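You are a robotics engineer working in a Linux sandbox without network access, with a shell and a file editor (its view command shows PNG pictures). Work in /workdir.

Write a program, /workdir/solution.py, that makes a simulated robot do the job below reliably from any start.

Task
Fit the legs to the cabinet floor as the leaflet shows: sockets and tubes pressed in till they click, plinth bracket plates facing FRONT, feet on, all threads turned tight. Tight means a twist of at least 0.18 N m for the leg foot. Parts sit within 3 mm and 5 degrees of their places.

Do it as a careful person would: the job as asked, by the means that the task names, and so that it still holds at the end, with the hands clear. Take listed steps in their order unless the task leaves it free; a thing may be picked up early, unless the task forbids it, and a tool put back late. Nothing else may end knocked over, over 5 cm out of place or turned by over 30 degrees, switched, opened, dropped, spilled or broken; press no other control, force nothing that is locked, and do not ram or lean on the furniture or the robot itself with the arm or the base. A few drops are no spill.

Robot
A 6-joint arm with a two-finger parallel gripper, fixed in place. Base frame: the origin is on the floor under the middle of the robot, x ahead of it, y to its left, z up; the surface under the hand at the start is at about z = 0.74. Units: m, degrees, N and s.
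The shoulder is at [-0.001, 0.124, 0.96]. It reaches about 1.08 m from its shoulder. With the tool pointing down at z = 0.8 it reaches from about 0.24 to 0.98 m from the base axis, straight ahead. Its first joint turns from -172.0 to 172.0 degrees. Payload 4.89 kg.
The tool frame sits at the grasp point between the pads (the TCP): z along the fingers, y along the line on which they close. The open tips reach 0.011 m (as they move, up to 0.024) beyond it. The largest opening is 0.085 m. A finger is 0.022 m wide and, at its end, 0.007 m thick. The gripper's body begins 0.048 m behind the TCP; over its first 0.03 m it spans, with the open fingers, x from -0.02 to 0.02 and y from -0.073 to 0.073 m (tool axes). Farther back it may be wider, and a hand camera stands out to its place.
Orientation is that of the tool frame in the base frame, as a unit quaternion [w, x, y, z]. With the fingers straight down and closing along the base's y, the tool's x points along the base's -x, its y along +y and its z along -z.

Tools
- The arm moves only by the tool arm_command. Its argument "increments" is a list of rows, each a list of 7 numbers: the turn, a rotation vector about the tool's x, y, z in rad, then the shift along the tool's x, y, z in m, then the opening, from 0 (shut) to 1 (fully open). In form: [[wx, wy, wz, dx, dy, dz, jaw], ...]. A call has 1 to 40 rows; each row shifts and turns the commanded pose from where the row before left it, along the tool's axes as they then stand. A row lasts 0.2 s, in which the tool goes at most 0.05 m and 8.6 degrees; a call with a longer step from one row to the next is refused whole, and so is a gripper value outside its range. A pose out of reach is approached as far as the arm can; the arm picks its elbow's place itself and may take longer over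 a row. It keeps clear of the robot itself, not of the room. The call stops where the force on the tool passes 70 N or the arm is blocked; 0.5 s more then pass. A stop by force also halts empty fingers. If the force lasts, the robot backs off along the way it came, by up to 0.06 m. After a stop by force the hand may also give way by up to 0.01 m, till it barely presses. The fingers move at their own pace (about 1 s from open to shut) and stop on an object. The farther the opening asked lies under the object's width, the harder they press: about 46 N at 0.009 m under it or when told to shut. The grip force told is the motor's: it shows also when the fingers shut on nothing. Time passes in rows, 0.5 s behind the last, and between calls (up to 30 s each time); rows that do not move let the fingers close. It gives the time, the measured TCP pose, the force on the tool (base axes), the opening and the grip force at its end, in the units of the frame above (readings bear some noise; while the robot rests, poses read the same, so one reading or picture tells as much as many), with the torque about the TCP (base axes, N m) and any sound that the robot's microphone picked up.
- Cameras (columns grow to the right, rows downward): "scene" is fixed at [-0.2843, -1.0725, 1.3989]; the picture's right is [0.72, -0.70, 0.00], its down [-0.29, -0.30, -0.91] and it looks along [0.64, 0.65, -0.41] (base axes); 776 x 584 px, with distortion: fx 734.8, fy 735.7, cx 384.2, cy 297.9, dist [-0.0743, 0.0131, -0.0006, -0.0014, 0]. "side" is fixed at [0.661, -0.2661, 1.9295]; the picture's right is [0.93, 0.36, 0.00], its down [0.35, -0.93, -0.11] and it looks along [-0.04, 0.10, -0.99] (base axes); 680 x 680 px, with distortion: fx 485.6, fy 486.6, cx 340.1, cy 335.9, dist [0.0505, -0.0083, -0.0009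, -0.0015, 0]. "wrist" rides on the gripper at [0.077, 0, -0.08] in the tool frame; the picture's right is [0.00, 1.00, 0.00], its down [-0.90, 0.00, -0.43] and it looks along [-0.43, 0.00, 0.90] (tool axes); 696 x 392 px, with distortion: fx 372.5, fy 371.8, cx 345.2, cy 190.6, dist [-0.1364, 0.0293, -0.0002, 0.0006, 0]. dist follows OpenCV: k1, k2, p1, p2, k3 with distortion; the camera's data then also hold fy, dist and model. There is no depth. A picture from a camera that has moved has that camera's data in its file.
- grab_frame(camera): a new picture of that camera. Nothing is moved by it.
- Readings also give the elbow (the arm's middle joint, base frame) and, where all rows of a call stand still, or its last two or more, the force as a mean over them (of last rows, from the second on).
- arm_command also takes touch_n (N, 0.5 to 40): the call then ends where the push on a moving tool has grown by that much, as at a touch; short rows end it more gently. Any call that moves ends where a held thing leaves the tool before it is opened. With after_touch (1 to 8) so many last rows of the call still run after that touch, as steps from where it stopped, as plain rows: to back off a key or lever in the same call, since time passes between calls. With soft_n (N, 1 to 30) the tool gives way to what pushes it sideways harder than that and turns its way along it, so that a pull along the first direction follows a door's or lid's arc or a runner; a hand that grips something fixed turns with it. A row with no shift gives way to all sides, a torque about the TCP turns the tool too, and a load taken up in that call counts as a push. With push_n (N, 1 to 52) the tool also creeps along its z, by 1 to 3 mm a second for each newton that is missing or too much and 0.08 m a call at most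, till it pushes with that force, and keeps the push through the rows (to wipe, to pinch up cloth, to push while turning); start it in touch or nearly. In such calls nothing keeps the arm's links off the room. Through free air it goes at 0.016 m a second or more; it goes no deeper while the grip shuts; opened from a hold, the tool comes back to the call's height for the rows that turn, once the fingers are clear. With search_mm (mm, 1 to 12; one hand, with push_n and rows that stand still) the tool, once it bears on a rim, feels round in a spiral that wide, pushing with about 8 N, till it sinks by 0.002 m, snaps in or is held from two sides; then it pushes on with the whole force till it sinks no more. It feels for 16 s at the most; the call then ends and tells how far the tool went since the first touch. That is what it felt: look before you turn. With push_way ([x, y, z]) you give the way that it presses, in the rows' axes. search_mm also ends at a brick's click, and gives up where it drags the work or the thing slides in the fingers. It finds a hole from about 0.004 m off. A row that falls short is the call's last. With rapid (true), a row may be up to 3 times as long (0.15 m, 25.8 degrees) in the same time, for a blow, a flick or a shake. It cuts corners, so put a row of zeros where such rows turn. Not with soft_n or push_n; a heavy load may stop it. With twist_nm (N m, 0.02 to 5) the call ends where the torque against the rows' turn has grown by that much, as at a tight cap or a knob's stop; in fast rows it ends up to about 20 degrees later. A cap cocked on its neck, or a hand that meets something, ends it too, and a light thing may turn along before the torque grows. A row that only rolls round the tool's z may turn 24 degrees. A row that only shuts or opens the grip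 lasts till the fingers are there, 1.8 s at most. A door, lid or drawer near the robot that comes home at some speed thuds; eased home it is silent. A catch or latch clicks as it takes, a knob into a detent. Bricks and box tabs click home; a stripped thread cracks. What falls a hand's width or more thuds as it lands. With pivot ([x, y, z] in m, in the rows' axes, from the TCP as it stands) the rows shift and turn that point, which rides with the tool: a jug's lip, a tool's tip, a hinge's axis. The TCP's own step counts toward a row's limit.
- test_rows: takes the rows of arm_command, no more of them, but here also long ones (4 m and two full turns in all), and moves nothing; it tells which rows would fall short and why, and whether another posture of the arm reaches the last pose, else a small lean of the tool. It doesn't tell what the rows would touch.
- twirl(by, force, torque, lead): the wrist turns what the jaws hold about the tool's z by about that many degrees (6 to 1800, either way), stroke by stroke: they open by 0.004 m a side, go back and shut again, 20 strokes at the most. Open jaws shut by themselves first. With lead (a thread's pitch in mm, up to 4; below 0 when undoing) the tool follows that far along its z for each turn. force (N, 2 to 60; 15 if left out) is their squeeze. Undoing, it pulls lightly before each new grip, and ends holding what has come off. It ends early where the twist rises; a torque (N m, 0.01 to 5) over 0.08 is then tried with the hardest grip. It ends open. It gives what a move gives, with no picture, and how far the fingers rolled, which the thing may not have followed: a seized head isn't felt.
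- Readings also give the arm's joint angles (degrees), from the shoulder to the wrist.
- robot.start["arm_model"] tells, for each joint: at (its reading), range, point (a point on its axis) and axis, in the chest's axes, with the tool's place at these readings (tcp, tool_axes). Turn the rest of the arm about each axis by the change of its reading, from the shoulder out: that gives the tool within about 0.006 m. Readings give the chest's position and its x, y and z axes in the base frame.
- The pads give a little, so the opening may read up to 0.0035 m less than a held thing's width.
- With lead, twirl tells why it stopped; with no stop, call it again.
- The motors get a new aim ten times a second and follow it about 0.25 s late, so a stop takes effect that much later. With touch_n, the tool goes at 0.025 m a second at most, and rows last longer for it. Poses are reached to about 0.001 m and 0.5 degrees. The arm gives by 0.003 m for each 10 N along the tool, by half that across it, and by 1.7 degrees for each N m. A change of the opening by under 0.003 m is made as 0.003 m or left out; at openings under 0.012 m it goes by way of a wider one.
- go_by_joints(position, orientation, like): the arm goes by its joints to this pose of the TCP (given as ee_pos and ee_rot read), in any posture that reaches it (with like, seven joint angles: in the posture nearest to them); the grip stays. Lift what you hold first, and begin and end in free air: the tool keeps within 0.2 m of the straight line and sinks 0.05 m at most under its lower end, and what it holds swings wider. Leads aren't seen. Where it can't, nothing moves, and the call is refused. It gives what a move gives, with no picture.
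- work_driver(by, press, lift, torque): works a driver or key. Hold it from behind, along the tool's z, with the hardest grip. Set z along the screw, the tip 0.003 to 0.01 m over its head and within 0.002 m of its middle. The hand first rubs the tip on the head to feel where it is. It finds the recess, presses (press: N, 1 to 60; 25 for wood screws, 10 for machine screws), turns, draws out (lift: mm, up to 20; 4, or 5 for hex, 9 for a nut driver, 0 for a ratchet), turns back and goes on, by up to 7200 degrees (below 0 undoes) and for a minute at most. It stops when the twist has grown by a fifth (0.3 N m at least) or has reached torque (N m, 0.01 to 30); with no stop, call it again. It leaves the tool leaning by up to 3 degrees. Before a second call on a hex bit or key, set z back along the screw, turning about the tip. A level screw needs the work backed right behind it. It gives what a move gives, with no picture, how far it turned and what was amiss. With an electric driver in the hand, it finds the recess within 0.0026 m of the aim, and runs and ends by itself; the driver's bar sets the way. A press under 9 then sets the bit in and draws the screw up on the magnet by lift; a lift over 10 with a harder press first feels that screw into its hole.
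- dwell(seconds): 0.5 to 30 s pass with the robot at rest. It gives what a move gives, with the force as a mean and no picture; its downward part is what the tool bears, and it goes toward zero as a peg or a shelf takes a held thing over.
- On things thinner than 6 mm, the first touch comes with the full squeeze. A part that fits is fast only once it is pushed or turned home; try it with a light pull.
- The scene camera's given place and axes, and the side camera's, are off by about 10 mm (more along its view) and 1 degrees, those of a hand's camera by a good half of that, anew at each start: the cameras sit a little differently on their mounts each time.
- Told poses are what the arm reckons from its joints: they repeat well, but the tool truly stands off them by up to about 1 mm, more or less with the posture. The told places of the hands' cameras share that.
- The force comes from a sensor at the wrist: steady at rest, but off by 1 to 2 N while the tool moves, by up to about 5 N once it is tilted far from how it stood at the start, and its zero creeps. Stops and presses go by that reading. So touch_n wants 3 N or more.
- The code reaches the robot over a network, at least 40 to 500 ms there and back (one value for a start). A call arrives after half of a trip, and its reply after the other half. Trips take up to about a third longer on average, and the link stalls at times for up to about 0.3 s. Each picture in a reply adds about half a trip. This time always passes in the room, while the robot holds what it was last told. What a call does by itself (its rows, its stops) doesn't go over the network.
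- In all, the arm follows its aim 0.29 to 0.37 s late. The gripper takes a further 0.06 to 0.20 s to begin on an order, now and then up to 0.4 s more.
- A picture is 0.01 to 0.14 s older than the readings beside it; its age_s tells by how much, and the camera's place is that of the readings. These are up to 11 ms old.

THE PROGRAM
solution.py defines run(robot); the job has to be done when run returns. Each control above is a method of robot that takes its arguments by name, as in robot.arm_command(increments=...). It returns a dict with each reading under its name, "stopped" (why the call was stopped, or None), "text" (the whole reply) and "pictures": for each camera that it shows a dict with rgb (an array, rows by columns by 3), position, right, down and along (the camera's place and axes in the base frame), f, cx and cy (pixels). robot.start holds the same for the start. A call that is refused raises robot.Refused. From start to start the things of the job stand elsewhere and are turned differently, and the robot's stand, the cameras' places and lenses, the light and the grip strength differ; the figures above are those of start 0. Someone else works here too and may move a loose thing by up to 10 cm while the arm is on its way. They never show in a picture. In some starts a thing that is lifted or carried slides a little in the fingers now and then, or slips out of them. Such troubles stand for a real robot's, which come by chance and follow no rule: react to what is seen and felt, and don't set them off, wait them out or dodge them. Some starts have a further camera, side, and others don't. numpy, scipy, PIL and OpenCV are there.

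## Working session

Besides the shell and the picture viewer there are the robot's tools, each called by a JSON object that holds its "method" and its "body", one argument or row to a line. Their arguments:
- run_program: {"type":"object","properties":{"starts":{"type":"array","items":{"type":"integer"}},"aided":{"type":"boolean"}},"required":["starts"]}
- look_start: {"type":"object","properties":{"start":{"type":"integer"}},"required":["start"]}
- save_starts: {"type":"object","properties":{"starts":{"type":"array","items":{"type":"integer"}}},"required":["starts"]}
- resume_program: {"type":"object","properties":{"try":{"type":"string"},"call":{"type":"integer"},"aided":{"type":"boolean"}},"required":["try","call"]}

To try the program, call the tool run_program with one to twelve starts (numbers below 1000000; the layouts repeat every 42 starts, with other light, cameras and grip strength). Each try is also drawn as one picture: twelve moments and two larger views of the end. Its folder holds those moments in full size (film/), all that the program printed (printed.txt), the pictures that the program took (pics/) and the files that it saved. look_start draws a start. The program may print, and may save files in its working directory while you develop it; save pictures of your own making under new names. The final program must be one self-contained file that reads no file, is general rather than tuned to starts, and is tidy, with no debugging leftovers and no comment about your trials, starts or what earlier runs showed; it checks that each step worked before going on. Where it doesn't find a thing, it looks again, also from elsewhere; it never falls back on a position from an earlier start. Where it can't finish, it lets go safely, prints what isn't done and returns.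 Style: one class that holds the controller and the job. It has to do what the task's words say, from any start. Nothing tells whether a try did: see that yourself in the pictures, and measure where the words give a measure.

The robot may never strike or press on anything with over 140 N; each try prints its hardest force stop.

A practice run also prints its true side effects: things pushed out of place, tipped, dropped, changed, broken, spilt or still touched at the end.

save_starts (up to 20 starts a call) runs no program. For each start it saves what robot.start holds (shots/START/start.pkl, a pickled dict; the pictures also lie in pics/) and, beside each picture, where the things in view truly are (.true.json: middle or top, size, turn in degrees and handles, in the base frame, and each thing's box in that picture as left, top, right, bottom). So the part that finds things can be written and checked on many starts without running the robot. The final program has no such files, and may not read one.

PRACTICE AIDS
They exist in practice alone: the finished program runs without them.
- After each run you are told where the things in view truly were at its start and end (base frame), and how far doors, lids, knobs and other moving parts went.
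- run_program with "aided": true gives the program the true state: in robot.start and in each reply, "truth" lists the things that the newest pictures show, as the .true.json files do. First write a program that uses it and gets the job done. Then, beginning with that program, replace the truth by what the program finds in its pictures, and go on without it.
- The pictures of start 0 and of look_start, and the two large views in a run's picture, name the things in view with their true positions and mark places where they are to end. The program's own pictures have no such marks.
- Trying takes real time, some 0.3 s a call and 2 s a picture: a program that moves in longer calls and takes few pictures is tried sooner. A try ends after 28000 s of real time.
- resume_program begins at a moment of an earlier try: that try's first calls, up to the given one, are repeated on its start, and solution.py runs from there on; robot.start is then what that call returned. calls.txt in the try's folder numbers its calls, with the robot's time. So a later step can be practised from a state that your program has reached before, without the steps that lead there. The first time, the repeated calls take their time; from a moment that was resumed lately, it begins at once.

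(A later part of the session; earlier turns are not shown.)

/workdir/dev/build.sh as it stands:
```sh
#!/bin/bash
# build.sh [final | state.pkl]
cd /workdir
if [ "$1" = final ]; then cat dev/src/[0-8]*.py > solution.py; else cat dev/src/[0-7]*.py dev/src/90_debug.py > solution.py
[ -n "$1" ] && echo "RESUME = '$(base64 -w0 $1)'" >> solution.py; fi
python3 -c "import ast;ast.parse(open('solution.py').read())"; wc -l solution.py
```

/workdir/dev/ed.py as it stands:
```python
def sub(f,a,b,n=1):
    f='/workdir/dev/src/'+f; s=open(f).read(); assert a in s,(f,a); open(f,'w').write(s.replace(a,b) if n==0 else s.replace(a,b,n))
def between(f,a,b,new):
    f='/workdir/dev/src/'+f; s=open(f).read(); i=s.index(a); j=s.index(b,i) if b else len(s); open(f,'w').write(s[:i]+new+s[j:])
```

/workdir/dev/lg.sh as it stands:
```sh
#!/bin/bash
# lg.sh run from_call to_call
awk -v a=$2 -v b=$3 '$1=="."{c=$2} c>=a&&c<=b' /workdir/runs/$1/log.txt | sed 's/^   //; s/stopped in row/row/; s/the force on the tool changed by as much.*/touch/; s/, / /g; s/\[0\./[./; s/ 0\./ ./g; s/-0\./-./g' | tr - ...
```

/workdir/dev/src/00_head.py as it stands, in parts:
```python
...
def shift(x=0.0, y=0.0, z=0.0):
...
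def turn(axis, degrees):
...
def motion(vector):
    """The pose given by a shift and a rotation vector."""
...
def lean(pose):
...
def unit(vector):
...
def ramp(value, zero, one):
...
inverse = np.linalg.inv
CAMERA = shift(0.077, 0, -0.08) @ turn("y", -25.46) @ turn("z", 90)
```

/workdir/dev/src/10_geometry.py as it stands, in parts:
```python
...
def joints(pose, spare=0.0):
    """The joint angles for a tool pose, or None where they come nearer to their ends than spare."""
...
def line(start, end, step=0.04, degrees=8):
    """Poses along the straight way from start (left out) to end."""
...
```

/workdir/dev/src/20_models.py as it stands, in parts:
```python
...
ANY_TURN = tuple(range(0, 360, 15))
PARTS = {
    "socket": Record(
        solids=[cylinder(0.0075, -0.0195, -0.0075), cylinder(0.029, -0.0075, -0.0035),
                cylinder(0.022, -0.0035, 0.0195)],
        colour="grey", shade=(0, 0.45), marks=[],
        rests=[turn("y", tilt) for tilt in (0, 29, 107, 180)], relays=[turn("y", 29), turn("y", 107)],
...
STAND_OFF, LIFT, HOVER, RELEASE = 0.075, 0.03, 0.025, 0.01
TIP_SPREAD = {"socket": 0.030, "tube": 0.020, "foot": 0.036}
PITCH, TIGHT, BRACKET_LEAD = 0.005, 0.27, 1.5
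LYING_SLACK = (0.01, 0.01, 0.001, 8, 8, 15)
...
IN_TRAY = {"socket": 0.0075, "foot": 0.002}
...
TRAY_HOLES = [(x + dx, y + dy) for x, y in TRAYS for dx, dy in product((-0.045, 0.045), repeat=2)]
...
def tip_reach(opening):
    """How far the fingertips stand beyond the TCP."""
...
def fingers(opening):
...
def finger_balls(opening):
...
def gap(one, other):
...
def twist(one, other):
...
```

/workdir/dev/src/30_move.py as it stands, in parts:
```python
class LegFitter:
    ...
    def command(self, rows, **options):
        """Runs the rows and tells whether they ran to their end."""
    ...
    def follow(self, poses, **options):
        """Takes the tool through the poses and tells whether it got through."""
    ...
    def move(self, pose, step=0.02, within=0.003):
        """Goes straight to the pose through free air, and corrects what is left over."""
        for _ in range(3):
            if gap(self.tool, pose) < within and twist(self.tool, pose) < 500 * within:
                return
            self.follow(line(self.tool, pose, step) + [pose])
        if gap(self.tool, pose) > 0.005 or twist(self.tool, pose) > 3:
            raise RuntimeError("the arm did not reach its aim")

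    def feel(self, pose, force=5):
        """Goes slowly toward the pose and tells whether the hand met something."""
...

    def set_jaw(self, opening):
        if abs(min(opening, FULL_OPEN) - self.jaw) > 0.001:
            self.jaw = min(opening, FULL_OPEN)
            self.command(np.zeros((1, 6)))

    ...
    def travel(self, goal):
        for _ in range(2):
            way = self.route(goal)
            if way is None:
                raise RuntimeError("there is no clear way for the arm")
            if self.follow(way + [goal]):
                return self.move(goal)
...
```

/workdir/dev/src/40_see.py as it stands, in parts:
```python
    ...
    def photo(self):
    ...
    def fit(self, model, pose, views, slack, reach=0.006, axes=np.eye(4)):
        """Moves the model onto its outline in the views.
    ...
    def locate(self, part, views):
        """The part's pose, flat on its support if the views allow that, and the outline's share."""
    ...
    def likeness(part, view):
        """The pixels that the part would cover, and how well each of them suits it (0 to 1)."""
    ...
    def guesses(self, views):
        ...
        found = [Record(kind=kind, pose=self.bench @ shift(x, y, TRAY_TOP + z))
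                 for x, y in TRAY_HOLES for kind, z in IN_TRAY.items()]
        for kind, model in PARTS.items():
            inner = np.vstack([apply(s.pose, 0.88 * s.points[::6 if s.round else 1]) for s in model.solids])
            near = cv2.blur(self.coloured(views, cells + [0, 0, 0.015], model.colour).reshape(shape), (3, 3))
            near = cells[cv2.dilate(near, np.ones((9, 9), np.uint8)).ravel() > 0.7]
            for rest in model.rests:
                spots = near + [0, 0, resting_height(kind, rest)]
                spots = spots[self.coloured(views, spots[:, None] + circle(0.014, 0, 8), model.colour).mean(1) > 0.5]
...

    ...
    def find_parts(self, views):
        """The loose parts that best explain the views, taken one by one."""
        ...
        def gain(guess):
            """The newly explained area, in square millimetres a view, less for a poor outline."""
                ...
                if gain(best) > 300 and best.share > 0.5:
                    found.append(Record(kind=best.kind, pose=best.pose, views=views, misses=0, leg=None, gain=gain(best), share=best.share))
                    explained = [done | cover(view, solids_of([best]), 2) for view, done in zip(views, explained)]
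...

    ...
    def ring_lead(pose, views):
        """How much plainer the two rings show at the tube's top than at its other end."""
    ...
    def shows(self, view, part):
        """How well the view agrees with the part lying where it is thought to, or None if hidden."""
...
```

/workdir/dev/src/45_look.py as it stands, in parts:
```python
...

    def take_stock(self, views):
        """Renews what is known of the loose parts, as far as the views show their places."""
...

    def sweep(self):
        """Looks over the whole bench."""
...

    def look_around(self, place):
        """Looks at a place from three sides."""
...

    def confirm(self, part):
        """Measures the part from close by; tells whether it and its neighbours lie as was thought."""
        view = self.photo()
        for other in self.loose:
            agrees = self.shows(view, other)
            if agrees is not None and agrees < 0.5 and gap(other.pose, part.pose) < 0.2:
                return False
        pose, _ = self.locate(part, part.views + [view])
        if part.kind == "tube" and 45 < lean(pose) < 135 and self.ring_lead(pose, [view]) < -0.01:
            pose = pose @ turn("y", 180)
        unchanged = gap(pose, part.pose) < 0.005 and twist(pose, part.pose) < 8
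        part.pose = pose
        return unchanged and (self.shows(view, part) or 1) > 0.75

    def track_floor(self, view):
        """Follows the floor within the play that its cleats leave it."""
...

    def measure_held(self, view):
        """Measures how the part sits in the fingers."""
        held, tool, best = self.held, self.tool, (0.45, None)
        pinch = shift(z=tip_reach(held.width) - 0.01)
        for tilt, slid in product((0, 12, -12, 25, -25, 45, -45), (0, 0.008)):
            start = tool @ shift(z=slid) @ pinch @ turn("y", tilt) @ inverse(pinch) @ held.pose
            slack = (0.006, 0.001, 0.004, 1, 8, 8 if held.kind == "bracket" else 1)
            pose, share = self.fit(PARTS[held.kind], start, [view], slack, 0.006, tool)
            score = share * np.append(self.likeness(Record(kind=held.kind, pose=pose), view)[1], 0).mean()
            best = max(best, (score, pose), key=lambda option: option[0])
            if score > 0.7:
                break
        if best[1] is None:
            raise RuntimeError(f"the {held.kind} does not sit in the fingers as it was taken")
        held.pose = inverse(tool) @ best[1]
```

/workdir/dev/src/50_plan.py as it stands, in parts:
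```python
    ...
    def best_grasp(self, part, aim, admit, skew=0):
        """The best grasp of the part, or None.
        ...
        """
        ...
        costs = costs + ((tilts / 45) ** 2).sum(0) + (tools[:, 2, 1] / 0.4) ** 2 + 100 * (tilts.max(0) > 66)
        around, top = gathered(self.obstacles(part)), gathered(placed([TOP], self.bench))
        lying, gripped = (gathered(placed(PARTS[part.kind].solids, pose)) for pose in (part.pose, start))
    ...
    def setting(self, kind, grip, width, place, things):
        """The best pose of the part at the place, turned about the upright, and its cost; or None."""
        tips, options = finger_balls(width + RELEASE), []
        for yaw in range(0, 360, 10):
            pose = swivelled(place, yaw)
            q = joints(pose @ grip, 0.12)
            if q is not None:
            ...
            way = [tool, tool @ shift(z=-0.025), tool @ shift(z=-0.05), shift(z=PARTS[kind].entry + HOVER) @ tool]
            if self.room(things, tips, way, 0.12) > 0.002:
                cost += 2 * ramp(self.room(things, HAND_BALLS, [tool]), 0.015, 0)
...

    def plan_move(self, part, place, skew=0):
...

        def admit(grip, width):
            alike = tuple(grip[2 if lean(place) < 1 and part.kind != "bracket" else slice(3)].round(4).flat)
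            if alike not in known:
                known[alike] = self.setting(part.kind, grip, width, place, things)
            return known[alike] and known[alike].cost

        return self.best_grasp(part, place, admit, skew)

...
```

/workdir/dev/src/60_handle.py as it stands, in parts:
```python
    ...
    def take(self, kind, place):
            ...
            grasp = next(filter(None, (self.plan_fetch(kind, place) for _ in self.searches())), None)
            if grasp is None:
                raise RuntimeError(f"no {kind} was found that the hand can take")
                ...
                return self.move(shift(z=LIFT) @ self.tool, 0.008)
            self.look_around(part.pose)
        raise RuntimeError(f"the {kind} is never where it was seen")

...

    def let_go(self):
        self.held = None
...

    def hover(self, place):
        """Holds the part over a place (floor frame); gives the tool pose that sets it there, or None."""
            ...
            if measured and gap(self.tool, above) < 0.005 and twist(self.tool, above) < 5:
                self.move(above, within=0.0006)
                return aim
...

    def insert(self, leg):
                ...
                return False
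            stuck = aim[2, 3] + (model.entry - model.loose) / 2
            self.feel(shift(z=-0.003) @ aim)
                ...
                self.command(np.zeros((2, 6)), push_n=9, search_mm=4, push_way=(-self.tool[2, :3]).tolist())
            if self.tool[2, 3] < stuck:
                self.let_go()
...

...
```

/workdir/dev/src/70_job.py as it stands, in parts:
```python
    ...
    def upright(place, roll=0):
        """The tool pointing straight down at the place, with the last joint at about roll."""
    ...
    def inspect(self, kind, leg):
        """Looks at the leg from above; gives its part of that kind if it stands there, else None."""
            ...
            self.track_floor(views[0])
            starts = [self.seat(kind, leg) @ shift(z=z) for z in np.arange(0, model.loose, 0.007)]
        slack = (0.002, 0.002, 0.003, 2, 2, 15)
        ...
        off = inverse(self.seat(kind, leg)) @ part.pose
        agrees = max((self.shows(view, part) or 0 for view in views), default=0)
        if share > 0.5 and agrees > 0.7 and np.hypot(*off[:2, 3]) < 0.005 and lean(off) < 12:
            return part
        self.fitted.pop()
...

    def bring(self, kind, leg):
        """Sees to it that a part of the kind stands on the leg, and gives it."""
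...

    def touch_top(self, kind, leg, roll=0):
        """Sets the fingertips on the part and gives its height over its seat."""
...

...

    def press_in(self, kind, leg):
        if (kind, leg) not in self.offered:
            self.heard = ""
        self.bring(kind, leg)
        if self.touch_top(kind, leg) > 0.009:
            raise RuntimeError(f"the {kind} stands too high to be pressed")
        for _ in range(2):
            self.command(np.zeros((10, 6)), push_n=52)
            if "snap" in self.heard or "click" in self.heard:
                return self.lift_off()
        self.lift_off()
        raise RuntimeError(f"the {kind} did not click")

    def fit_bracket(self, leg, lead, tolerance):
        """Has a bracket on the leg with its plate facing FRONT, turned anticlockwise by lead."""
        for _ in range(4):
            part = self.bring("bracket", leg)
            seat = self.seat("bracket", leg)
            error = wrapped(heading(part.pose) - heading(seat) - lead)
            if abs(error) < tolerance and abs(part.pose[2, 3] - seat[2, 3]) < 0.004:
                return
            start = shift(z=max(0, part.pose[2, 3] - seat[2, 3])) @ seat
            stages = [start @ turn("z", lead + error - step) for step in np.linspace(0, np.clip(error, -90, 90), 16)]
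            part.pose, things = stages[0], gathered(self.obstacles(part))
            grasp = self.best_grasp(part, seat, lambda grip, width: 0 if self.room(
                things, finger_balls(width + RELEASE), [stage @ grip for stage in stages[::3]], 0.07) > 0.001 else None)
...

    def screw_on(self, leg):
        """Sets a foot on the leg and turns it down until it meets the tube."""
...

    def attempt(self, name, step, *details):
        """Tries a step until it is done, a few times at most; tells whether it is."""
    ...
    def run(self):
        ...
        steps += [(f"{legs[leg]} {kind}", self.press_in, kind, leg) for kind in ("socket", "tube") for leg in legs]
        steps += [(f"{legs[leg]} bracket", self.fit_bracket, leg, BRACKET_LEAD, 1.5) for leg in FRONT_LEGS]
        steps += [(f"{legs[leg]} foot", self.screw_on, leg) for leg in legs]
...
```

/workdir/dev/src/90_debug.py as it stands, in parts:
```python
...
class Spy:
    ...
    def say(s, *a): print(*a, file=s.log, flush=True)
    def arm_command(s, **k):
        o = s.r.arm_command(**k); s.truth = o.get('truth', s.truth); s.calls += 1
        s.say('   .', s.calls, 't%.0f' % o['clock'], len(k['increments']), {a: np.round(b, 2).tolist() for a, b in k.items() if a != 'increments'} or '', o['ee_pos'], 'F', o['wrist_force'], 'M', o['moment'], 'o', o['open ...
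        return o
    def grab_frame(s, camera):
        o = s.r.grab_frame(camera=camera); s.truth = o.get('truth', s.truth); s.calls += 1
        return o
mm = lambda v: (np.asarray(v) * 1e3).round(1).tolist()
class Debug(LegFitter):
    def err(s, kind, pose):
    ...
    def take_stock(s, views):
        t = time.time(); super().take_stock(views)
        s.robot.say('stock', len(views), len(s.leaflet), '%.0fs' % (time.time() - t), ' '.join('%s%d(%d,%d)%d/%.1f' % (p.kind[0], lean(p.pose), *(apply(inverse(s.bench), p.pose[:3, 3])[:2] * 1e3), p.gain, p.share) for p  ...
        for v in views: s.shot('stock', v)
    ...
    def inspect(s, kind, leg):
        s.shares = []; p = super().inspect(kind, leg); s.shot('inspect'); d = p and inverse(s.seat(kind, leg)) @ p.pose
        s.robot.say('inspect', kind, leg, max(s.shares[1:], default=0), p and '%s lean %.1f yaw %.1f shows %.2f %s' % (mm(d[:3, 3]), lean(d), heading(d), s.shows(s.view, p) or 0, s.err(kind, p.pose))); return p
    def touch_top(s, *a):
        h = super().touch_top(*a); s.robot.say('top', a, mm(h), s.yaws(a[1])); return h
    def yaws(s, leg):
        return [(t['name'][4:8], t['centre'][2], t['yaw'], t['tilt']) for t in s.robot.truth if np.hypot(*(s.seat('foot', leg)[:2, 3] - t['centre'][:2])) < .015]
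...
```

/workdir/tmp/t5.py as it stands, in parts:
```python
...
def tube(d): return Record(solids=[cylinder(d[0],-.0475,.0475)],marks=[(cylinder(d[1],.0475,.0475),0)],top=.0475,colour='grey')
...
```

```bash
cd /workdir && cp -r dev/src dev/src_v1 && cat > tmp/e1.py <<'E'
exec(open('dev/ed.py').read())
sub('20_models.py','''TIP_SPREAD = {"socket": 0.030, "tube": 0.020, "foot": 0.036}
PITCH, TIGHT, BRACKET_LEAD = 0.005, 0.27, 1.5''','''PALM, TIP_SPREAD = 0.048, 0.036
PITCH, TIGHT, BRACKET_LEAD = 0.005, 0.25, 2.5''')
sub('30_move.py','''    def set_jaw(self''','''    def bear_down(self, forces):
        """Pushes with each force in turn, giving way to the side so that the push stays straight."""
        for force in forces:
            side = np.multiply(self.state["wrist_force"], [1, 1, 0]) @ self.tool[:3, :3]
            self.command([[0, 0, 0, *side * 0.00015]] + [[0] * 6] * 3, push_n=force)

    def set_jaw(self''')
sub('30_move.py','''            self.follow(line(self.tool, pose, step) + [pose])''','''            self.follow(line(self.tool, pose, step) + [pose] * 2)''')
sub('30_move.py','''            if self.follow(way + [goal]):''','''            if self.follow(way + [goal] * 2):''')
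between('45_look.py','    def take_stock','    def sweep','''    def belied(self, part, views, least):
        """Whether a view shows that the part does not lie where it is thought to."""
        return any(agrees is not None and agrees < least for agrees in (self.shows(view, part) for view in views))

    def take_stock(self, views):
        """Renews what is known of the loose parts, as far as the views show their places."""
        found = self.find_parts(views) if views else []
        for part in self.loose:
            same = [new for new in found if gap(new.pose, part.pose) < 0.03]
            for new in same:
                new.misses = part.misses
            if all(new.weight < 0.6 * part.weight for new in same) and not self.belied(part, views, 0.75):
                found = [new for new in found if gap(new.pose, part.pose) >= 0.03] + [part]
        self.loose = found

''')
between('45_look.py','    def confirm','    def track_floor','''    def confirm(self, part):
        """Measures the part from close by; tells whether it and its neighbours lie as was thought."""
        view = self.photo()
        if any(gap(other.pose, part.pose) < 0.2 and self.belied(other, [view], 0.3) for other in self.loose):
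            return False
        pose, _ = self.locate(part, part.views + [view])
        _, share = self.fit(PARTS[part.kind], pose, [view], np.array(LYING_SLACK) / 20, 0.001)
        if part.kind == "tube" and 45 < lean(pose) < 135 and self.ring_lead(pose, [view]) < -0.01:
            pose = pose @ turn("y", 180)
        unchanged = gap(pose, part.pose) < 0.005 and twist(*(plain(part.kind, at) for at in (pose, part.pose))) < 8
        part.pose = pose
        return unchanged and share > 0.6 and not self.belied(part, [view], 0.75)

'''.replace('twist(*(plain(part.kind, at) for at in (pose, part.pose))) < 8','lean(inverse(pose) @ part.pose) < 8'))
sub('40_see.py','''                    found.append(Record(kind=best.kind, pose=best.pose, views=views, misses=0, leg=None, gain=gain(best), share=best.share))''',
'''                    found.append(Record(kind=best.kind, pose=best.pose, views=views, weight=gain(best),
                                        misses=0, leg=None))''')
sub('40_see.py','''                 for x, y in TRAY_HOLES for kind, z in IN_TRAY.items()]
''','''                 for x, y in TRAY_HOLES for kind, z in IN_TRAY.items()]
        found += [Record(kind=part.kind, pose=part.pose) for part in self.loose]
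        for kind, leg in self.offered - {(part.kind, part.leg) for part in self.fitted}:
            perch = self.seat(kind, leg) @ shift(z=PARTS[kind].entry - 0.004)
            found += [Record(kind=kind, pose=perch @ turn("z", yaw) @ turn("y", tilt))
                      for tilt, yaw in [(0, 0), (180, 0), *product((15, 35), ANY_TURN[::4])]]
''')
between('45_look.py','    def measure_held',None,'''    def measure_held(self, view):
        """Measures how the part sits in the fingers."""
        held, tool, best = self.held, self.tool, (0.4, None)
        pinch = shift(z=tip_reach(held.width) - 0.01)
        for tilt, slid in product((0, 12, -12, 25, -25, 45, -45), (0, 0.008)):
            start = tool @ shift(z=slid) @ pinch @ turn("y", tilt) @ inverse(pinch) @ held.pose
            slack = (0.006, 0.001, 0.004, 0.5, 3, 8 if held.kind == "bracket" else 0.5)
            pose, share = self.fit(PARTS[held.kind], start, [view], slack, 0.006, tool)
            suits = np.append(self.likeness(Record(kind=held.kind, pose=pose), view)[1], 0).mean()
            best = max(best, (share * suits - 0.002 * twist(pose, tool @ held.pose), pose), key=lambda found: found[0])
            if best[0] > 0.68:
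                break
        if best[1] is None:
            raise RuntimeError(f"the {held.kind} does not sit in the fingers as it was taken")
        held.pose = inverse(tool) @ best[1]
''')
sub('50_plan.py','''        around, top = gathered''','''        costs += 2 * ramp(np.abs(unit((poses @ CAMERA)[:, :3, 3])[:, 2]), 0.9, 0.97) * (part.kind == "foot")
        around, top = gathered''')
sub('50_plan.py','''        tips, options = finger_balls(width + RELEASE), []
''','''        tips, options = finger_balls(width + RELEASE), []
        spare, needed = (0.04, -0.001) if self.held else (0.12, 0.002)
''')
sub('50_plan.py','joints(pose @ grip, 0.12)','joints(pose @ grip, spare)')
sub('50_plan.py','self.room(things, tips, way, 0.12) > 0.002','self.room(things, tips, way, spare) > needed')
sub('60_handle.py','''            self.look_around(part.pose)
        raise''','''            part.weight = 0
            self.look_around(part.pose)
        raise''')
sub('60_handle.py','within=0.0006','within=0.002')
between('60_handle.py','            stuck = aim','            if self.tool[2, 3] < stuck','''            stuck = aim[2, 3] + (model.entry - model.loose) / 3
            for force in (5, 8, 14):
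                if self.tool[2, 3] > aim[2, 3] + 0.0015:
                    self.feel(shift(z=-0.002) @ aim, force)
            if self.tool[2, 3] > stuck:
                self.command(np.zeros((2, 6)), push_n=12, search_mm=4, push_way=(-self.tool[2, :3]).tolist())
''')
sub('70_job.py','''        agrees = max((self.shows(view, part) or 0 for view in views), default=0)
        if share > 0.5 and agrees > 0.7 and np.hypot(*off[:2, 3]) < 0.005 and lean(off) < 12:
''','''        agrees, upturned = (max((self.shows(view, Record(kind=kind, pose=part.pose @ turn("x", tilt))) or 0
                                 for view in views), default=0) for tilt in (0, 180))
        if share > 0.5 and agrees > max(0.65, upturned - 0.02) and np.hypot(*off[:2, 3]) < 0.005 and lean(off) < 12:
''')
between('70_job.py','    def touch_top','    def fit_bracket','''    def press_in(self, kind, leg):
        """Presses a socket home by its flange, or a tube with the palm."""
        if (kind, leg) not in self.offered:
            self.heard = ""
        part = self.bring(kind, leg)
        _, width, _, _ = PARTS[kind].holds[0]
        reach = tip_reach(width) - 0.0035 if kind == "socket" else PARTS[kind].top - PALM
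        home = self.upright(self.seat(kind, leg) @ shift(z=reach))
        self.set_jaw(0.062)
        if kind == "socket":
            self.pinch(self.upright(part.pose @ shift(z=reach + 0.001)), width)
        else:
            self.move(shift(z=0.025) @ home, 0.01)
            self.feel(shift(z=-0.005) @ home, 4)
        self.bear_down((16, 25, 34, 43, 52, 52))
        height = self.tool[2, 3] - home[2, 3]
        self.bear_down((20, 3))
        self.let_go(0.09)
        part.pose = self.seat(kind, leg)
        if not ("snap" in self.heard or "click" in self.heard) or height > 0.003:
            raise RuntimeError(f"the {kind} did not click home")

''')
between('70_job.py','            grasp = self.best_grasp(part, seat','            if grasp is None:','''
            def admit(grip, width):
                room = self.room(things, finger_balls(width + RELEASE), [stage @ grip for stage in stages[::3]], 0.07)
                return 3 * (width < 0.05) if room > 0.001 else None

            grasp = self.best_grasp(part, seat, admit)
''')
between('70_job.py','    def screw_on','    def attempt','''    def twisted(self, rows, **options):
        """Runs turning rows and tells whether they ended at the torque asked for."""
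        return not self.command(rows, **options) and "torque" in self.state["stopped"]

    def screw_on(self, leg):
        """Sets a foot on the leg and turns it down until it meets the tube."""
        part, seat = self.bring("foot", leg), self.seat("foot", leg)
        _, width, _, _ = PARTS["foot"].holds[0]
        for _ in range(8):
            self.set_jaw(width + 0.016)
            grip = self.upright(shift(z=part.pose[2, 3] - seat[2, 3] + 0.026) @ seat, -160)
            self.travel(shift(z=0.03) @ grip)
            self.pinch(grip, width)
            stopped = self.twisted([[0, 0, np.radians(8), 0, 0, PITCH * 8 / 360]] * 40, twist_nm=0.08, push_n=10)
            self.let_go(0.03)
            part = self.inspect("foot", leg)
            if not part:
                raise RuntimeError("the foot is off its leg")
            if stopped and part.pose[2, 3] < seat[2, 3] + 0.003:
                return
        raise RuntimeError("the foot does not run down its thread")

    def tighten(self, leg):
        """Turns the foot tight with the fingertips, bearing down so that the socket does not turn along."""
        for _ in range(4):
            home = self.upright(self.seat("foot", leg) @ shift(z=PARTS["foot"].top + tip_reach(TIP_SPREAD)), -30)
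            self.travel(shift(z=0.015) @ home)
            self.set_jaw(TIP_SPREAD)
            if not self.feel(shift(z=-0.005) @ home, 4):
                raise RuntimeError("the fingertips did not find the foot")
            self.bear_down((16, 32, 48, 48))
            tight = self.twisted([[0, 0, np.radians(1.5), 0, 0, 0]] * 40, push_n=48, twist_nm=TIGHT)
            height = self.tool[2, 3] - home[2, 3]
            self.move(shift(z=0.03) @ self.tool)
            if tight and abs(height) < 0.003:
                return
        raise RuntimeError("the foot does not come tight")

''')
between('60_handle.py','    def let_go','    def hover','''    def let_go(self, back=0.05):
        self.held = None
        self.set_jaw(self.state["opening"] + RELEASE + 0.001)
        self.move(self.tool @ shift(z=-back), 0.01)

''')
sub('70_job.py','BRACKET_LEAD, 1.5)','BRACKET_LEAD, 2)')
between('90_debug.py','    def touch_top','    def yaws','')
sub('90_debug.py',"%d/%.1f' % (p.kind[0]","%d' % (p.kind[0]"); sub('90_debug.py','p.gain, p.share','p.weight')
sub('90_debug.py',"s.calls += 1\n        s.say(","""s.calls += 1
        w, x, y, z = o['ee_rot']; T = motion([*o['ee_pos'], *Rotation.from_quat([x, y, z, w]).as_rotvec()])
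        if o['stopped'] or 'push_n' in k or not hasattr(s, 'cmd'): s.cmd = T
        else:
            for r in k['increments']: s.cmd = s.cmd @ motion(r[3:6] + r[:3])
        print(s.calls, len(k['increments']), mm(T[:3, 3] - s.cmd[:3, 3]), file=open('cmd.txt', 'a'))
        s.say(""")
sub('90_debug.py',"s.err(kind, p.pose))); return p","s.err(kind, p.pose)), s.yaws(leg) if kind == 'foot' else ''); return p")
E
python3 tmp/e1.py && dev/build.sh
```

```text
1406 solution.py
```

```bash
cd /workdir && cat > tmp/e2.py <<'E'
exec(open('dev/ed.py').read())
sub('70_job.py','np.arange(0, model.loose, 0.007)','np.arange(0, model.entry - 0.003, 0.007)')
sub('70_job.py','''        if share > 0.5 and agrees > max(0.65, upturned - 0.02) and np.hypot(*off[:2, 3]) < 0.005 and lean(off) < 12:
''','''        entered = np.hypot(*off[:2, 3]) < 0.005 and off[2, 3] < model.entry - 0.003 and lean(off) < 12
        if entered and share > 0.5 and agrees > max(0.65, upturned - 0.02):
''')
E
python3 tmp/e2.py && dev/build.sh
```

```text
1407 solution.py
```

{"method": "run_program", "body": {
  "starts": [0,1,2,3],
  "aided": true
}}

```text
start 0: the program ran to its end; ended at 1817 s after 686 calls; force stops 1, the hardest at 70 N; side effects: none; picture: runs/013_start0/film.png
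truly, at the start (base frame, m): plinth bracket middle [0.852, -0.384, 0.749], turned 88.0 degrees; plinth bracket middle [0.795, -0.537, 0.749], turned -81.0 degrees; leg socket middle [0.56, 0.165, 0.773], turned -90.0 degrees; leg tube middle [0.72, 0.102, 0.787], turned -96.0 degrees; leg foot middle [0.56, -0.475, 0.768], turned -90.0 degrees; leg socket middle [0.65, 0.165, 0.773], turned -90.0 degrees; leg tube middle [0.766, 0.185, 0.787], turned -90.0 degrees; leg foot middle [0.48, -0.466, 0.764], turned -57.0 degrees; leg socket middle [0.56, 0.075, 0.773], turned -90.0 degrees; leg tube middle [0.808, 0.091, 0.787], turned -100.0 degrees; leg foot middle [0.492, -0.632, 0.764], turned 108.0 degrees; leg socket middle [0.65, 0.075, 0.773], turned -90.0 degrees; leg tube middle [0.919, 0.126, 0.787], turned -120.0 degrees; leg foot middle [0.913, -0.498, 0.764], turned -179.0 degrees
truly, at the end (base frame, m): plinth bracket middle [0.578, -0.064, 0.794], turned -90.0 degrees; plinth bracket middle [0.578, -0.334, 0.794], turned -91.0 degrees; leg socket middle [0.584, -0.064, 0.765], turned -86.0 degrees; leg tube middle [0.754, -0.064, 0.811], turned -89.0 degrees; leg foot middle [0.754, -0.064, 0.86], turned -70.0 degrees; leg socket middle [0.583, -0.334, 0.766], turned -45.0 degrees; leg tube middle [0.753, -0.334, 0.811], turned -90.0 degrees; leg foot middle [0.584, -0.064, 0.86], turned -39.0 degrees; leg socket middle [0.753, -0.334, 0.765], turned -127.0 degrees; leg tube middle [0.583, -0.334, 0.811], turned -103.0 degrees; leg foot middle [0.753, -0.334, 0.86], turned 119.0 degrees; leg socket middle [0.754, -0.064, 0.765], turned -85.0 degrees; leg tube middle [0.584, -0.064, 0.811], turned -116.0 degrees; leg foot middle [0.583, -0.334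, 0.86], turned -164.0 degrees; cabinet floor middle [0.664, -0.199, 0.749], turned -90.0 degrees
rear right socket: the socket slipped out of the grip
front left socket: the hand ran into something
All four legs are fitted.
real 1607 s, clock 1816, calls 686

start 1: the program ran to its end; ended at 1818 s after 592 calls; force stops 0; side effects: none; picture: runs/013_start1/film.png
truly, at the start (base frame, m): plinth bracket middle [0.75, -0.365, 0.749], turned 10.0 degrees; plinth bracket middle [0.746, -0.466, 0.749], turned -155.0 degrees; leg socket middle [0.56, 0.265, 0.773], turned -90.0 degrees; leg tube middle [0.715, 0.21, 0.787], turned -101.0 degrees; leg foot middle [0.692, -0.565, 0.764], turned 173.0 degrees; leg socket middle [0.65, 0.265, 0.773], turned -90.0 degrees; leg tube middle [0.687, 0.335, 0.757], turned 1.0 degrees; leg foot middle [0.867, -0.373, 0.764], turned 17.0 degrees; leg socket middle [0.56, 0.175, 0.773], turned -90.0 degrees; leg tube middle [0.839, 0.184, 0.757], turned -178.0 degrees; leg foot middle [0.478, -0.341, 0.759], turned 93.0 degrees; leg socket middle [0.65, 0.175, 0.773], turned -90.0 degrees; leg tube middle [0.825, 0.254, 0.787], turned -110.0 degrees; leg foot middle [0.556, -0.525, 0.764], turned 69.0 degrees
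truly, at the end (base frame, m): plinth bracket middle [0.579, -0.236, 0.794], turned -91.0 degrees; plinth bracket middle [0.578, 0.034, 0.794], turned -90.0 degrees; leg socket middle [0.585, -0.237, 0.765], turned -91.0 degrees; leg tube middle [0.753, 0.035, 0.811], turned -98.0 degrees; leg foot middle [0.753, 0.035, 0.86], turned -173.0 degrees; leg socket middle [0.753, 0.035, 0.765], turned -97.0 degrees; leg tube middle [0.755, -0.235, 0.811], turned 144.0 degrees; leg foot middle [0.583, 0.033, 0.86], turned 26.0 degrees; leg socket middle [0.755, -0.235, 0.765], turned -87.0 degrees; leg tube middle [0.583, 0.033, 0.811], turned -21.0 degrees; leg foot middle [0.585, -0.237, 0.86], turned -119.0 degrees; leg socket middle [0.583, 0.033, 0.765], turned -95.0 degrees; leg tube middle [0.585, -0.237, 0.811], turned -117.0 degrees; leg foot middle [0.755, -0.235, 0.86], turned 88.0 degrees; cabinet floor middle [0.664, -0.101, 0.749], turned -90.0 degrees
All four legs are fitted.
real 1566 s, clock 1818, calls 592

start 2: the program ran to its end; ended at 3523 s after 1210 calls; force stops 0; side effects: none; picture: runs/013_start2/film.png
truly, at the start (base frame, m): plinth bracket middle [0.75, -0.476, 0.749], turned -1.0 degrees; plinth bracket middle [0.758, -0.548, 0.749], turned -101.0 degrees; leg socket middle [0.56, 0.165, 0.773], turned -90.0 degrees; leg tube middle [0.726, 0.069, 0.787], turned -82.0 degrees; leg foot middle [0.479, -0.198, 0.764], turned 67.0 degrees; leg socket middle [0.65, 0.165, 0.773], turned -90.0 degrees; leg tube middle [0.774, 0.144, 0.757], turned 111.0 degrees; leg foot middle [0.498, -0.465, 0.764], turned -37.0 degrees; leg socket middle [0.56, 0.075, 0.773], turned -90.0 degrees; leg tube middle [0.934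, 0.009, 0.757], turned -180.0 degrees; leg foot middle [0.863, -0.573, 0.764], turned -107.0 degrees; leg socket middle [0.65, 0.075, 0.773], turned -90.0 degrees; leg tube middle [0.841, 0.153, 0.787], turned -64.0 degrees; leg foot middle [0.674, -0.642, 0.764], turned 1.0 degrees; cabinet floor middle [0.665, -0.2, 0.749], turned -90.0 degrees
truly, at the end (base frame, m): plinth bracket middle [0.75, -0.476, 0.749], turned -1.0 degrees; plinth bracket middle [0.758, -0.548, 0.749], turned -101.0 degrees; leg socket middle [0.364, 0.34, 0.76], turned 105.0 degrees; leg tube middle [0.726, 0.069, 0.787], turned -82.0 degrees; leg foot middle [0.479, -0.198, 0.764], turned 67.0 degrees; leg socket middle [0.386, -0.36, 0.76], turned -72.0 degrees; leg tube middle [0.774, 0.144, 0.757], turned 111.0 degrees; leg foot middle [0.498, -0.465, 0.764], turned -37.0 degrees; leg socket middle [0.524, 0.341, 0.76], turned 142.0 degrees; leg tube middle [0.934, 0.009, 0.757], turned -180.0 degrees; leg foot middle [0.863, -0.573, 0.764], turned -107.0 degrees; leg socket middle [0.326, -0.52, 0.76], turned 62.0 degrees; leg tube middle [0.841, 0.153, 0.787], turned -64.0 degrees; leg foot middle [0.674, -0.642, 0.764], turned 1.0 degrees; cabinet floor middle [0.681, -0.2, 0.755], turned -90.0 degrees
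rear right socket: the socket does not go into its place
rear right socket: the socket does not go into its place
rear right socket: the socket does not go into its place
rear right socket: the socket does not go into its place
rear right socket: the socket does not go into its place
rear right socket: the socket does not go into its place
Not done: rear right socket, front left socket, front right socket, rear left tube, rear right tube, front left tube, front right tube, front left bracket, front right bracket, rear left foot, rear right foot, front left foot, front right foot, tightening the rear left foot, tightening the rear right foot, tightening the front left foot, tightening the front right foot, checking the front left bracket, checking the front right bracket
real 2728 s, clock 3523, calls 1210

start 3: the program ran to its end; ended at 1913 s after 699 calls; force stops 1, the hardest at 70 N; side effects: none; picture: runs/013_start3/film.png
truly, at the start (base frame, m): plinth bracket middle [0.834, 0.298, 0.749], turned -46.0 degrees; plinth bracket middle [0.869, 0.19, 0.749], turned -18.0 degrees; leg socket middle [0.209, 0.583, 0.773], turned -45.0 degrees; leg tube middle [0.379, 0.649, 0.787], turned -56.0 degrees; leg foot middle [0.628, 0.077, 0.764], turned 166.0 degrees; leg socket middle [0.272, 0.647, 0.773], turned -45.0 degrees; leg tube middle [0.318, 0.745, 0.787], turned -15.0 degrees; leg foot middle [0.725, 0.194, 0.768], turned -45.0 degrees; leg socket middle [0.272, 0.52, 0.773], turned -45.0 degrees; leg tube middle [0.462, 0.677, 0.787], turned -26.0 degrees; leg foot middle [0.706, -0.084, 0.764], turned 71.0 degrees; leg socket middle [0.336, 0.583, 0.773], turned -45.0 degrees; leg tube middle [0.411, 0.796, 0.787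], turned -50.0 degrees; leg foot middle [0.818, 0.075, 0.764], turned 40.0 degrees
truly, at the end (base frame, m): plinth bracket middle [0.575, 0.242, 0.794], turned -45.0 degrees; plinth bracket middle [0.385, 0.433, 0.794], turned -45.0 degrees; leg socket middle [0.508, 0.558, 0.765], turned -41.0 degrees; leg tube middle [0.387, 0.438, 0.811], turned -44.0 degrees; leg foot middle [0.579, 0.247, 0.86], turned -177.0 degrees; leg socket middle [0.699, 0.367, 0.765], turned -54.0 degrees; leg tube middle [0.508, 0.558, 0.811], turned -35.0 degrees; leg foot middle [0.387, 0.438, 0.861], turned -15.0 degrees; leg socket middle [0.388, 0.438, 0.766], turned -31.0 degrees; leg tube middle [0.699, 0.367, 0.811], turned -33.0 degrees; leg foot middle [0.508, 0.558, 0.86], turned 90.0 degrees; leg socket middle [0.579, 0.247, 0.766], turned -37.0 degrees; leg tube middle [0.579, 0.247, 0.811], turned -50.0 degrees; leg foot middle [0.699, 0.367, 0.86], turned 49.0 degrees; cabinet floor middle [0.54, 0.399, 0.749], turned -45.0 degrees
front left socket: the hand ran into something
front left bracket: the fingers missed the part
All four legs are fitted.
real 1578 s, clock 1913, calls 699
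```

```bash
cd /workdir; dev/lg.sh 013_start2 36 84 150
```

```text
. 36 t102 1  [.5602 .1659 .7963] F [1.0 .5 1.1] M [-.06 .15 .0] o .0436 41.6   
. 37 t104 6  [.56 .1661 .8257] F [0.4 .5 -.8] M [-.07 .06 -.02] o .0436 42.6   
. 38 t110 23  [.7544 -.0641 .8299] F [0.2 .8 .0] M [-.11 .03 -.01] o .0436 41.8   
held socket [.2 .5 .4] .4 [1.0] like .94 ERR [0.2 1.4 .5] tilt 1/0
floor [.1 -.6] -.01 1.0 ERR [0.2 .8 -.0] tilt 0/0 yaw .1
. 40 t113 10 {touch_n: 5} [.7551 -.064 .7947] F [1.3 .1 -4.3] M [-.15 .07 -.01] o .0436 41.7  row 10: touch
. 41 t114 1 {touch_n: 8} [.7551 -.0641 .795] F [-.4 1.0 2.5] M [-.13 .13 -.02] o .0436 42.3   
. 42 t114 2 {touch_n: 14} [.7552 -.064 .7938] F [-3.5 2.9 10.0] M [0.01 .13 .02] o .0436 42.2   
. 43 t116 1  [.755 -.0639 .7938] F [0.0 .7 .7] M [-.09 -.01 .03] o .0545 .0   
. 44 t118 8  [.7556 -.065 .8397] F [0.6 .3 .0] M [-.03 .08 .0] o .0545 .0   
. 45 t120 3  [.756 -.0634 .8436] F [0.9 .3 -.2] M [-.03 .15 -.02] o .0545 .1   
. 46 t122 7  [.7548 -.0639 .8503] F [0.6 .1 .2] M [-.01 .1 -.02] o .0545 .1   
floor [-.3 -.4] .08 1.0 ERR [-.2 1.0 -.0] tilt 0/0 yaw .2
inspect socket 0 .63 [-.3 .7 6.6] lean .8 yaw 1.7 shows .95 ERR [-1.0 2.1 1.1] tilt 1/1 
. 48 t123 1  [.7548 -.0638 .8502] F [0.7 .3 -.1] M [-.04 .11 -.01] o .0624 .0   
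. 49 t127 15 {touch_n: 6} [.7533 -.0632 .7918] F [0.9 .6 1.0] M [-.1 .12 .0] o .0624 .2   
. 50 t129 1  [.7532 -.0635 .792] F [1.7 -1.5 2.5] M [-.2 .02 .0] o .042 41.4   
. 51 t130 4 {push_n: 16} [.7534 -.0636 .7908] F [-3.6 1.6 15.1] M [-.2 .1 .0] o .042 41.0   
. 52 t132 4 {push_n: 25} [.753 -.0637 .7867] F [-4.8 -1.1 23.4] M [0.02 .11 -.03] o .042 41.3 snap  
. 53 t133 4 {push_n: 34} [.753 -.0637 .7863] F [-7.6 1.0 34.8] M [-.1 .36 -.1] o .042 42.1   
. 54 t135 4 {push_n: 43} [.7531 -.0637 .7857] F [-5.6 1.0 42.2] M [-.16 .25 -.14] o .042 41.6   
. 55 t136 4 {push_n: 52} [.7531 -.0637 .7852] F [-3.5 1.0 52.2] M [-.11 .47 -.1] o .042 41.3   
. 56 t138 4 {push_n: 52} [.7531 -.0637 .7852] F [-3.9 1.0 51.9] M [-.15 .36 -.08] o .042 41.4   
. 57 t139 4 {push_n: 20} [.753 -.0637 .7852] F [8.2 1.8 19.7] M [-.66 .26 .11] o .042 41.7   
. 58 t141 4 {push_n: 3} [.7516 -.0631 .7853] F [3.7 -1.7 3.6] M [-.14 -.09 .05] o .042 40.7   
. 59 t142 1  [.7516 -.0631 .7852] F [0.8 .5 .3] M [-.06 .12 .0] o .0528 .1   
. 60 t145 11  [.7504 -.0626 .874] F [0.7 .5 .0] M [-.06 .11 -.03] o .0528 .0   
===== rear right socket call 60
plan socket 1s lean 0 cost .0 tilt 0/0 free 9.0 w44 o62
. 61 t149 13  [.6491 .1664 .8702] F [0.6 -.1 1.1] M [0.03 .1 .01] o .0528 .0   
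. 62 t150 1  [.6491 .1663 .8703] F [0.6 .1 .8] M [0.0 .09 .0] o .062 .1   
confirm True [-.0 -.3 .0] 3 shows .97 ERR [-.0 .8 .5] tilt 0/0
. 64 t155 19 {touch_n: 6} [.6487 .1658 .7964] F [0.9 -.5 .7] M [0.07 .13 .01] o .062 .1   
. 65 t157 1  [.6487 .1658 .7966] F [0.9 -.5 1.0] M [0.07 .12 .01] o .0436 41.4   
. 66 t159 6  [.6493 .1659 .8267] F [0.9 .1 -.4] M [-.03 .13 .0] o .0436 41.4   
. 67 t165 28  [.7544 -.3341 .8295] F [0.6 .5 .6] M [-.06 .09 .0] o .0436 40.6   
held socket [-1.4 .8 .5] .9 [.96] like .98 ERR [-.4 .8 .9] tilt 1/0
floor [-.8 .5] .24 1.0 ERR [.2 .9 -.0] tilt 0/0 yaw .4
. 69 t168 10 {touch_n: 5} [.7541 -.3334 .7952] F [1.4 .7 -3.7] M [-.13 .14 .0] o .0436 41.1  row 10: touch
. 70 t169 2 {touch_n: 8} [.7539 -.3332 .7952] F [-.2 1.8 3.2] M [-.04 .18 -.01] o .0436 41.7   
. 71 t170 2 {touch_n: 14} [.7542 -.3337 .7936] F [-2.0 2.2 10.5] M [-.01 .24 -.01] o .0436 41.5   
. 72 t172 1  [.7542 -.3337 .7936] F [0.7 .7 1.1] M [-.09 .11 -.01] o .0545 .0   
. 73 t174 7  [.7556 -.3337 .8384] F [0.6 .9 -.3] M [-.12 .1 -.02] o .0545 .0   
. 74 t175 3  [.7545 -.3334 .8438] F [1.0 .0 .7] M [0.0 .15 -.03] o .0545 .2   
. 75 t178 12  [.7553 -.3324 .8499] F [1.2 .4 .3] M [-.06 .16 .0] o .0545 .0   
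floor [-.8 .2] .28 1.0 ERR [.2 .6 -.0] tilt 0/0 yaw .4
inspect socket 1 .69 None 
. 77 t184 23  [.6704 -.624 1.0837] F [0.9 .3 -.4] M [-.07 .1 -.1] o .0545 .2   
. 78 t185 1  [.6704 -.6239 1.0836] F [0.9 .4 -.6] M [-.09 .1 -.11] o .0853 .1   
. 80 t188 11  [.6705 -.4939 1.0821] F [1.6 .3 -.1] M [-.04 .19 -.15] o .0853 .1   
. 82 t195 29  [.6706 -.4316 1.0862] F [-.3 .2 .0] M [-.02 -.02 -.02] o .0853 .0   
. 84 t198 13  [.6699 -.2992 1.086] F [-.3 -.1 .7] M [-.03 -.02 -.01] o .0853 .1   
```

```bash
cd /workdir && grep -v '^   \.' runs/013_start2/log.txt | sed -n 17,40p | cut -c1-220; python3 dev/mont.py tmp/m.png 2 1 runs/013_start2/d0047_inspect.jpg runs/013_start2/d0076_inspect.jpg
```

```text
inspect socket 1 0.69 None 
stock 8 3 13s b0(98,-349)1489 b0(85,-269)1333 f0(8,-441)1387 f0(-186,1)1198 f0(-166,-265)922 s0(89,-133)2333 s0(-14,274)1985 s0(-104,274)1711 t89(268,208)2593 t90(109,343)2277 t0(61,268)707 t0(176,353)657
plan socket 1s lean 0 cost 0.0 tilt 0/0 free 9.0 w44 o62
confirm True [0.0, -0.4, 0.0] 0 shows 0.97 ERR [-0.1, 1.0, 0.6] tilt 0/0
held socket [-0.5, 0.8, 0.4] 0.5 [0.85] like 0.98 ERR [-0.0, 0.6, 0.5] tilt 1/1
floor [-0.9, 0.3] 0.29 1.0 ERR [0.2, 0.7, -0.0] tilt 0/0 yaw 0.4
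held socket [0.2, 0.1, 0.1] 0.4 [0.87] like 0.98 ERR [-0.3, 1.5, 0.0] tilt 0/1
floor [-1.1, 0.3] 0.30 1.0 ERR [-0.0, 0.7, -0.0] tilt 0/0 yaw 0.4
held socket [0.1, -0.0, -0.0] 0.8 [0.82] like 0.98 ERR [0.2, 1.2, 0.1] tilt 1/0
floor [-1.2, 0.4] 0.31 1.0 ERR [-0.1, 0.8, -0.0] tilt 0/0 yaw 0.5
held socket [-0.3, -1.1, -0.1] 0.6 [1.0] like 0.96 ERR [0.2, 0.6, 0.7] tilt 30/29
floor [-1.2, 0.4] 0.31 0.0 
stock 3 3 2s b0(98,-348)1223 b0(85,-268)1006 f0(-166,-264)1538 f0(8,-441)1387 f0(-186,1)1198 s28(-340,-318)2260 s0(89,-133)2333 s0(-104,274)1711 t89(268,208)2593 t90(109,343)2277 t0(61,268)707 t0(176,353)657
plan socket 1s lean 0 cost 0.0 tilt 0/0 free 9.0 w44 o62
confirm True [0.0, -0.1, 0.0] 4 shows 0.96 ERR [-0.2, 0.8, 0.5] tilt 0/0
held socket [1.3, 0.6, -0.2] 0.7 [0.85] like 0.98 ERR [-0.2, 0.9, -0.1] tilt 1/0
floor [-1.2, 0.2] 0.29 1.0 ERR [-0.2, 0.7, -0.0] tilt 0/0 yaw 0.4
held socket [-0.0, 0.2, -0.1] 0.6 [0.83] like 0.98 ERR [-0.1, 1.6, 0.8] tilt 0/1
floor [-1.2, 0.3] 0.28 1.0 ERR [-0.1, 0.7, -0.0] tilt 0/0 yaw 0.4
held socket [-0.3, 0.4, -0.4] 0.8 [0.84] like 0.98 ERR [-0.2, 1.1, 0.8] tilt 1/0
floor [-0.9, 0.5] 0.31 1.0 ERR [0.2, 0.9, -0.0] tilt 0/0 yaw 0.5
held socket [0.8, -1.6, 0.2] 0.4 [1.0] like 0.95 ERR [-0.1, 0.7, 0.1] tilt 29/29
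floor [-0.9, 0.5] 0.31 0.0 
stock 3 3 3s b0(98,-348)1223 b0(85,-268)1006 f0(-166,-264)1538 f0(8,-441)1387 f0(-186,1)1198 s28(-139,540)2320 s28(-340,-318)2260 s0(89,-133)2333 t90(109,344)2207 t89(268,208)2593 t0(61,268)707 t0(176,353)657
```

View /workdir/tmp/m.png

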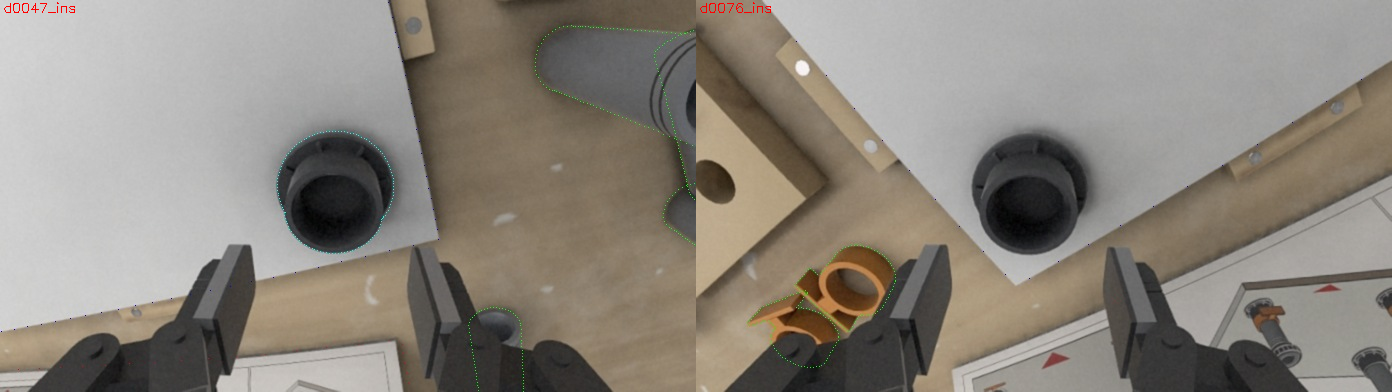

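```bash
cd /workdir && grep -n -v '^   \.' runs/013_start2/log.txt | grep -v 'held\|:floor' | cut -c1-130 | sed -n 14,44p; grep -n '^floor' runs/013_start2/log.txt | awk 'NR%12==0' | cut -c1-100 | head -8
```

```text
85:confirm True [0.0, -0.4, 0.0] 0 shows 0.97 ERR [-0.1, 1.0, 0.6] tilt 0/0
127:stock 3 3 2s b0(98,-348)1223 b0(85,-268)1006 f0(-166,-264)1538 f0(8,-441)1387 f0(-186,1)1198 s28(-340,-318)2260 s0(89,-133)233
128:plan socket 1s lean 0 cost 0.0 tilt 0/0 free 9.0 w44 o62
131:confirm True [0.0, -0.1, 0.0] 4 shows 0.96 ERR [-0.2, 0.8, 0.5] tilt 0/0
174:stock 3 3 3s b0(98,-348)1223 b0(85,-268)1006 f0(-166,-264)1538 f0(8,-441)1387 f0(-186,1)1198 s28(-139,540)2320 s28(-340,-318)2
175:plan socket 1s lean 0 cost 0.0 tilt 0/0 free 9.0 w44 o62
178:confirm False [-0.2, 0.4, -0.0] 0 shows 0.90 ERR [-0.2, 2.5, 8.4] tilt 0/0
183:stock 3 3 3s b0(98,-349)1714 b0(85,-270)1656 f0(-186,1)960 f0(-166,-265)510 f0(8,-441)1387 s1(89,-133)1742 s28(-139,540)2320 s
184:plan socket 0s lean 1 cost 0.0 tilt 1/0 free 9.0 w44 o62
187:confirm True [-0.1, -0.1, -1.3] 1 shows 0.97 ERR [-0.2, 1.7, 1.8] tilt 2/0
232:stock 3 3 5s b0(98,-349)1714 b0(85,-270)1656 f0(-186,3)1781 f0(-166,-264)1489 f0(8,-441)1387 s0(-273,-154)2185 s26(-339,-319)1
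233:TROUBLE the socket does not go into its place ['press_in', 'bring']
236:inspect socket 1 0.0 None 
245:stock 8 3 12s b0(98,-349)1537 b0(84,-269)1275 f0(8,-441)1327 f0(-186,1)1198 f0(-167,-265)889 s28(-139,540)1932 s0(-273,-155)16
246:plan socket 0s lean 0 cost 0.0 tilt 0/0 free 9.0 w44 o62
249:confirm True [-0.3, -0.1, -0.1] 6 shows 0.96 ERR [0.5, 0.4, 0.5] tilt 0/0
293:stock 3 3 4s b0(98,-349)1537 b0(84,-269)1275 f0(-186,3)1768 f0(-166,-264)1533 f0(8,-441)1327 s28(-281,-160)2239 s26(-339,-319)
294:plan socket 0s lean 0 cost 0.0 tilt 0/0 free 8.7 w44 o62
297:confirm True [-0.0, 0.2, -0.1] 1 shows 0.92 ERR [-0.7, 1.5, 3.3] tilt 0/2
342:stock 3 3 2s b0(98,-349)1537 b0(84,-269)1275 f0(-186,3)1768 f0(-166,-264)1533 f0(8,-441)1327 s28(-299,539)2333 s28(-140,541)20
343:plan socket 0s lean 26 cost 0.2 tilt 16/10 free 9.0 w44 o62
347:confirm True [-0.1, 0.1, 0.5] 0 shows 0.97 ERR [1.0, 1.0, -1.0] tilt 27/27
395:stock 3 3 3s b0(98,-348)1188 b0(85,-268)1012 f0(-166,-264)1530 f0(-186,3)1768 f0(8,-441)1327 s28(-281,-160)2291 s28(-339,-319)
396:plan socket 0s lean 28 cost 0.2 tilt 18/10 free 9.0 w44 o62
399:confirm True [0.1, -0.4, -0.0] 1 shows 0.96 ERR [-0.1, 1.5, 0.6] tilt 29/27
443:stock 3 3 3s b0(98,-348)1197 b0(85,-268)1016 f0(-166,-264)1517 f0(-186,3)1768 f0(8,-441)1327 s28(-281,-160)2304 s28(-340,-319)
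444:TROUBLE the socket does not go into its place ['press_in', 'bring']
447:inspect socket 1 0.0 None 
456:stock 8 3 11s b0(98,-349)1505 b0(85,-269)1275 f0(8,-441)1299 f0(-186,1)1117 f0(-166,-265)849 s28(-299,539)2203 s28(-139,540)18
457:plan socket 0s lean 28 cost 0.2 tilt 18/10 free 9.0 w44 o62
461:confirm True [-0.8, 0.2, -0.1] 1 shows 0.96 ERR [0.1, 1.0, 0.5] tilt 29/27
166:floor [-0.9, 0.5] 0.31 0.0 
313:floor [-0.9, 0.5] 0.31 0.0 ERR [-18.8, 0.9, -6.0] tilt 0/3 yaw 0.5
446:floor [-0.9, 0.5] 0.31 0.0 ERR [-17.8, 0.9, -6.0] tilt 0/3 yaw 0.5
590:floor [0.2, 0.4] 0.37 0.0 
735:floor [0.2, 0.3] 0.24 0.0 ERR [-16.7, 0.7, -6.0] tilt 0/3 yaw 0.4
877:floor [0.0, 0.2] 0.09 0.0 ERR [-16.9, 0.6, -6.0] tilt 0/3 yaw 0.2
1015:floor [0.1, 0.1] -0.01 0.0 ERR [-15.8, 1.5, -6.0] tilt 0/3 yaw 0.1
1158:floor [0.2, 0.1] -0.05 0.0 ERR [-15.8, 1.5, -6.0] tilt 0/3 yaw 0.1
```

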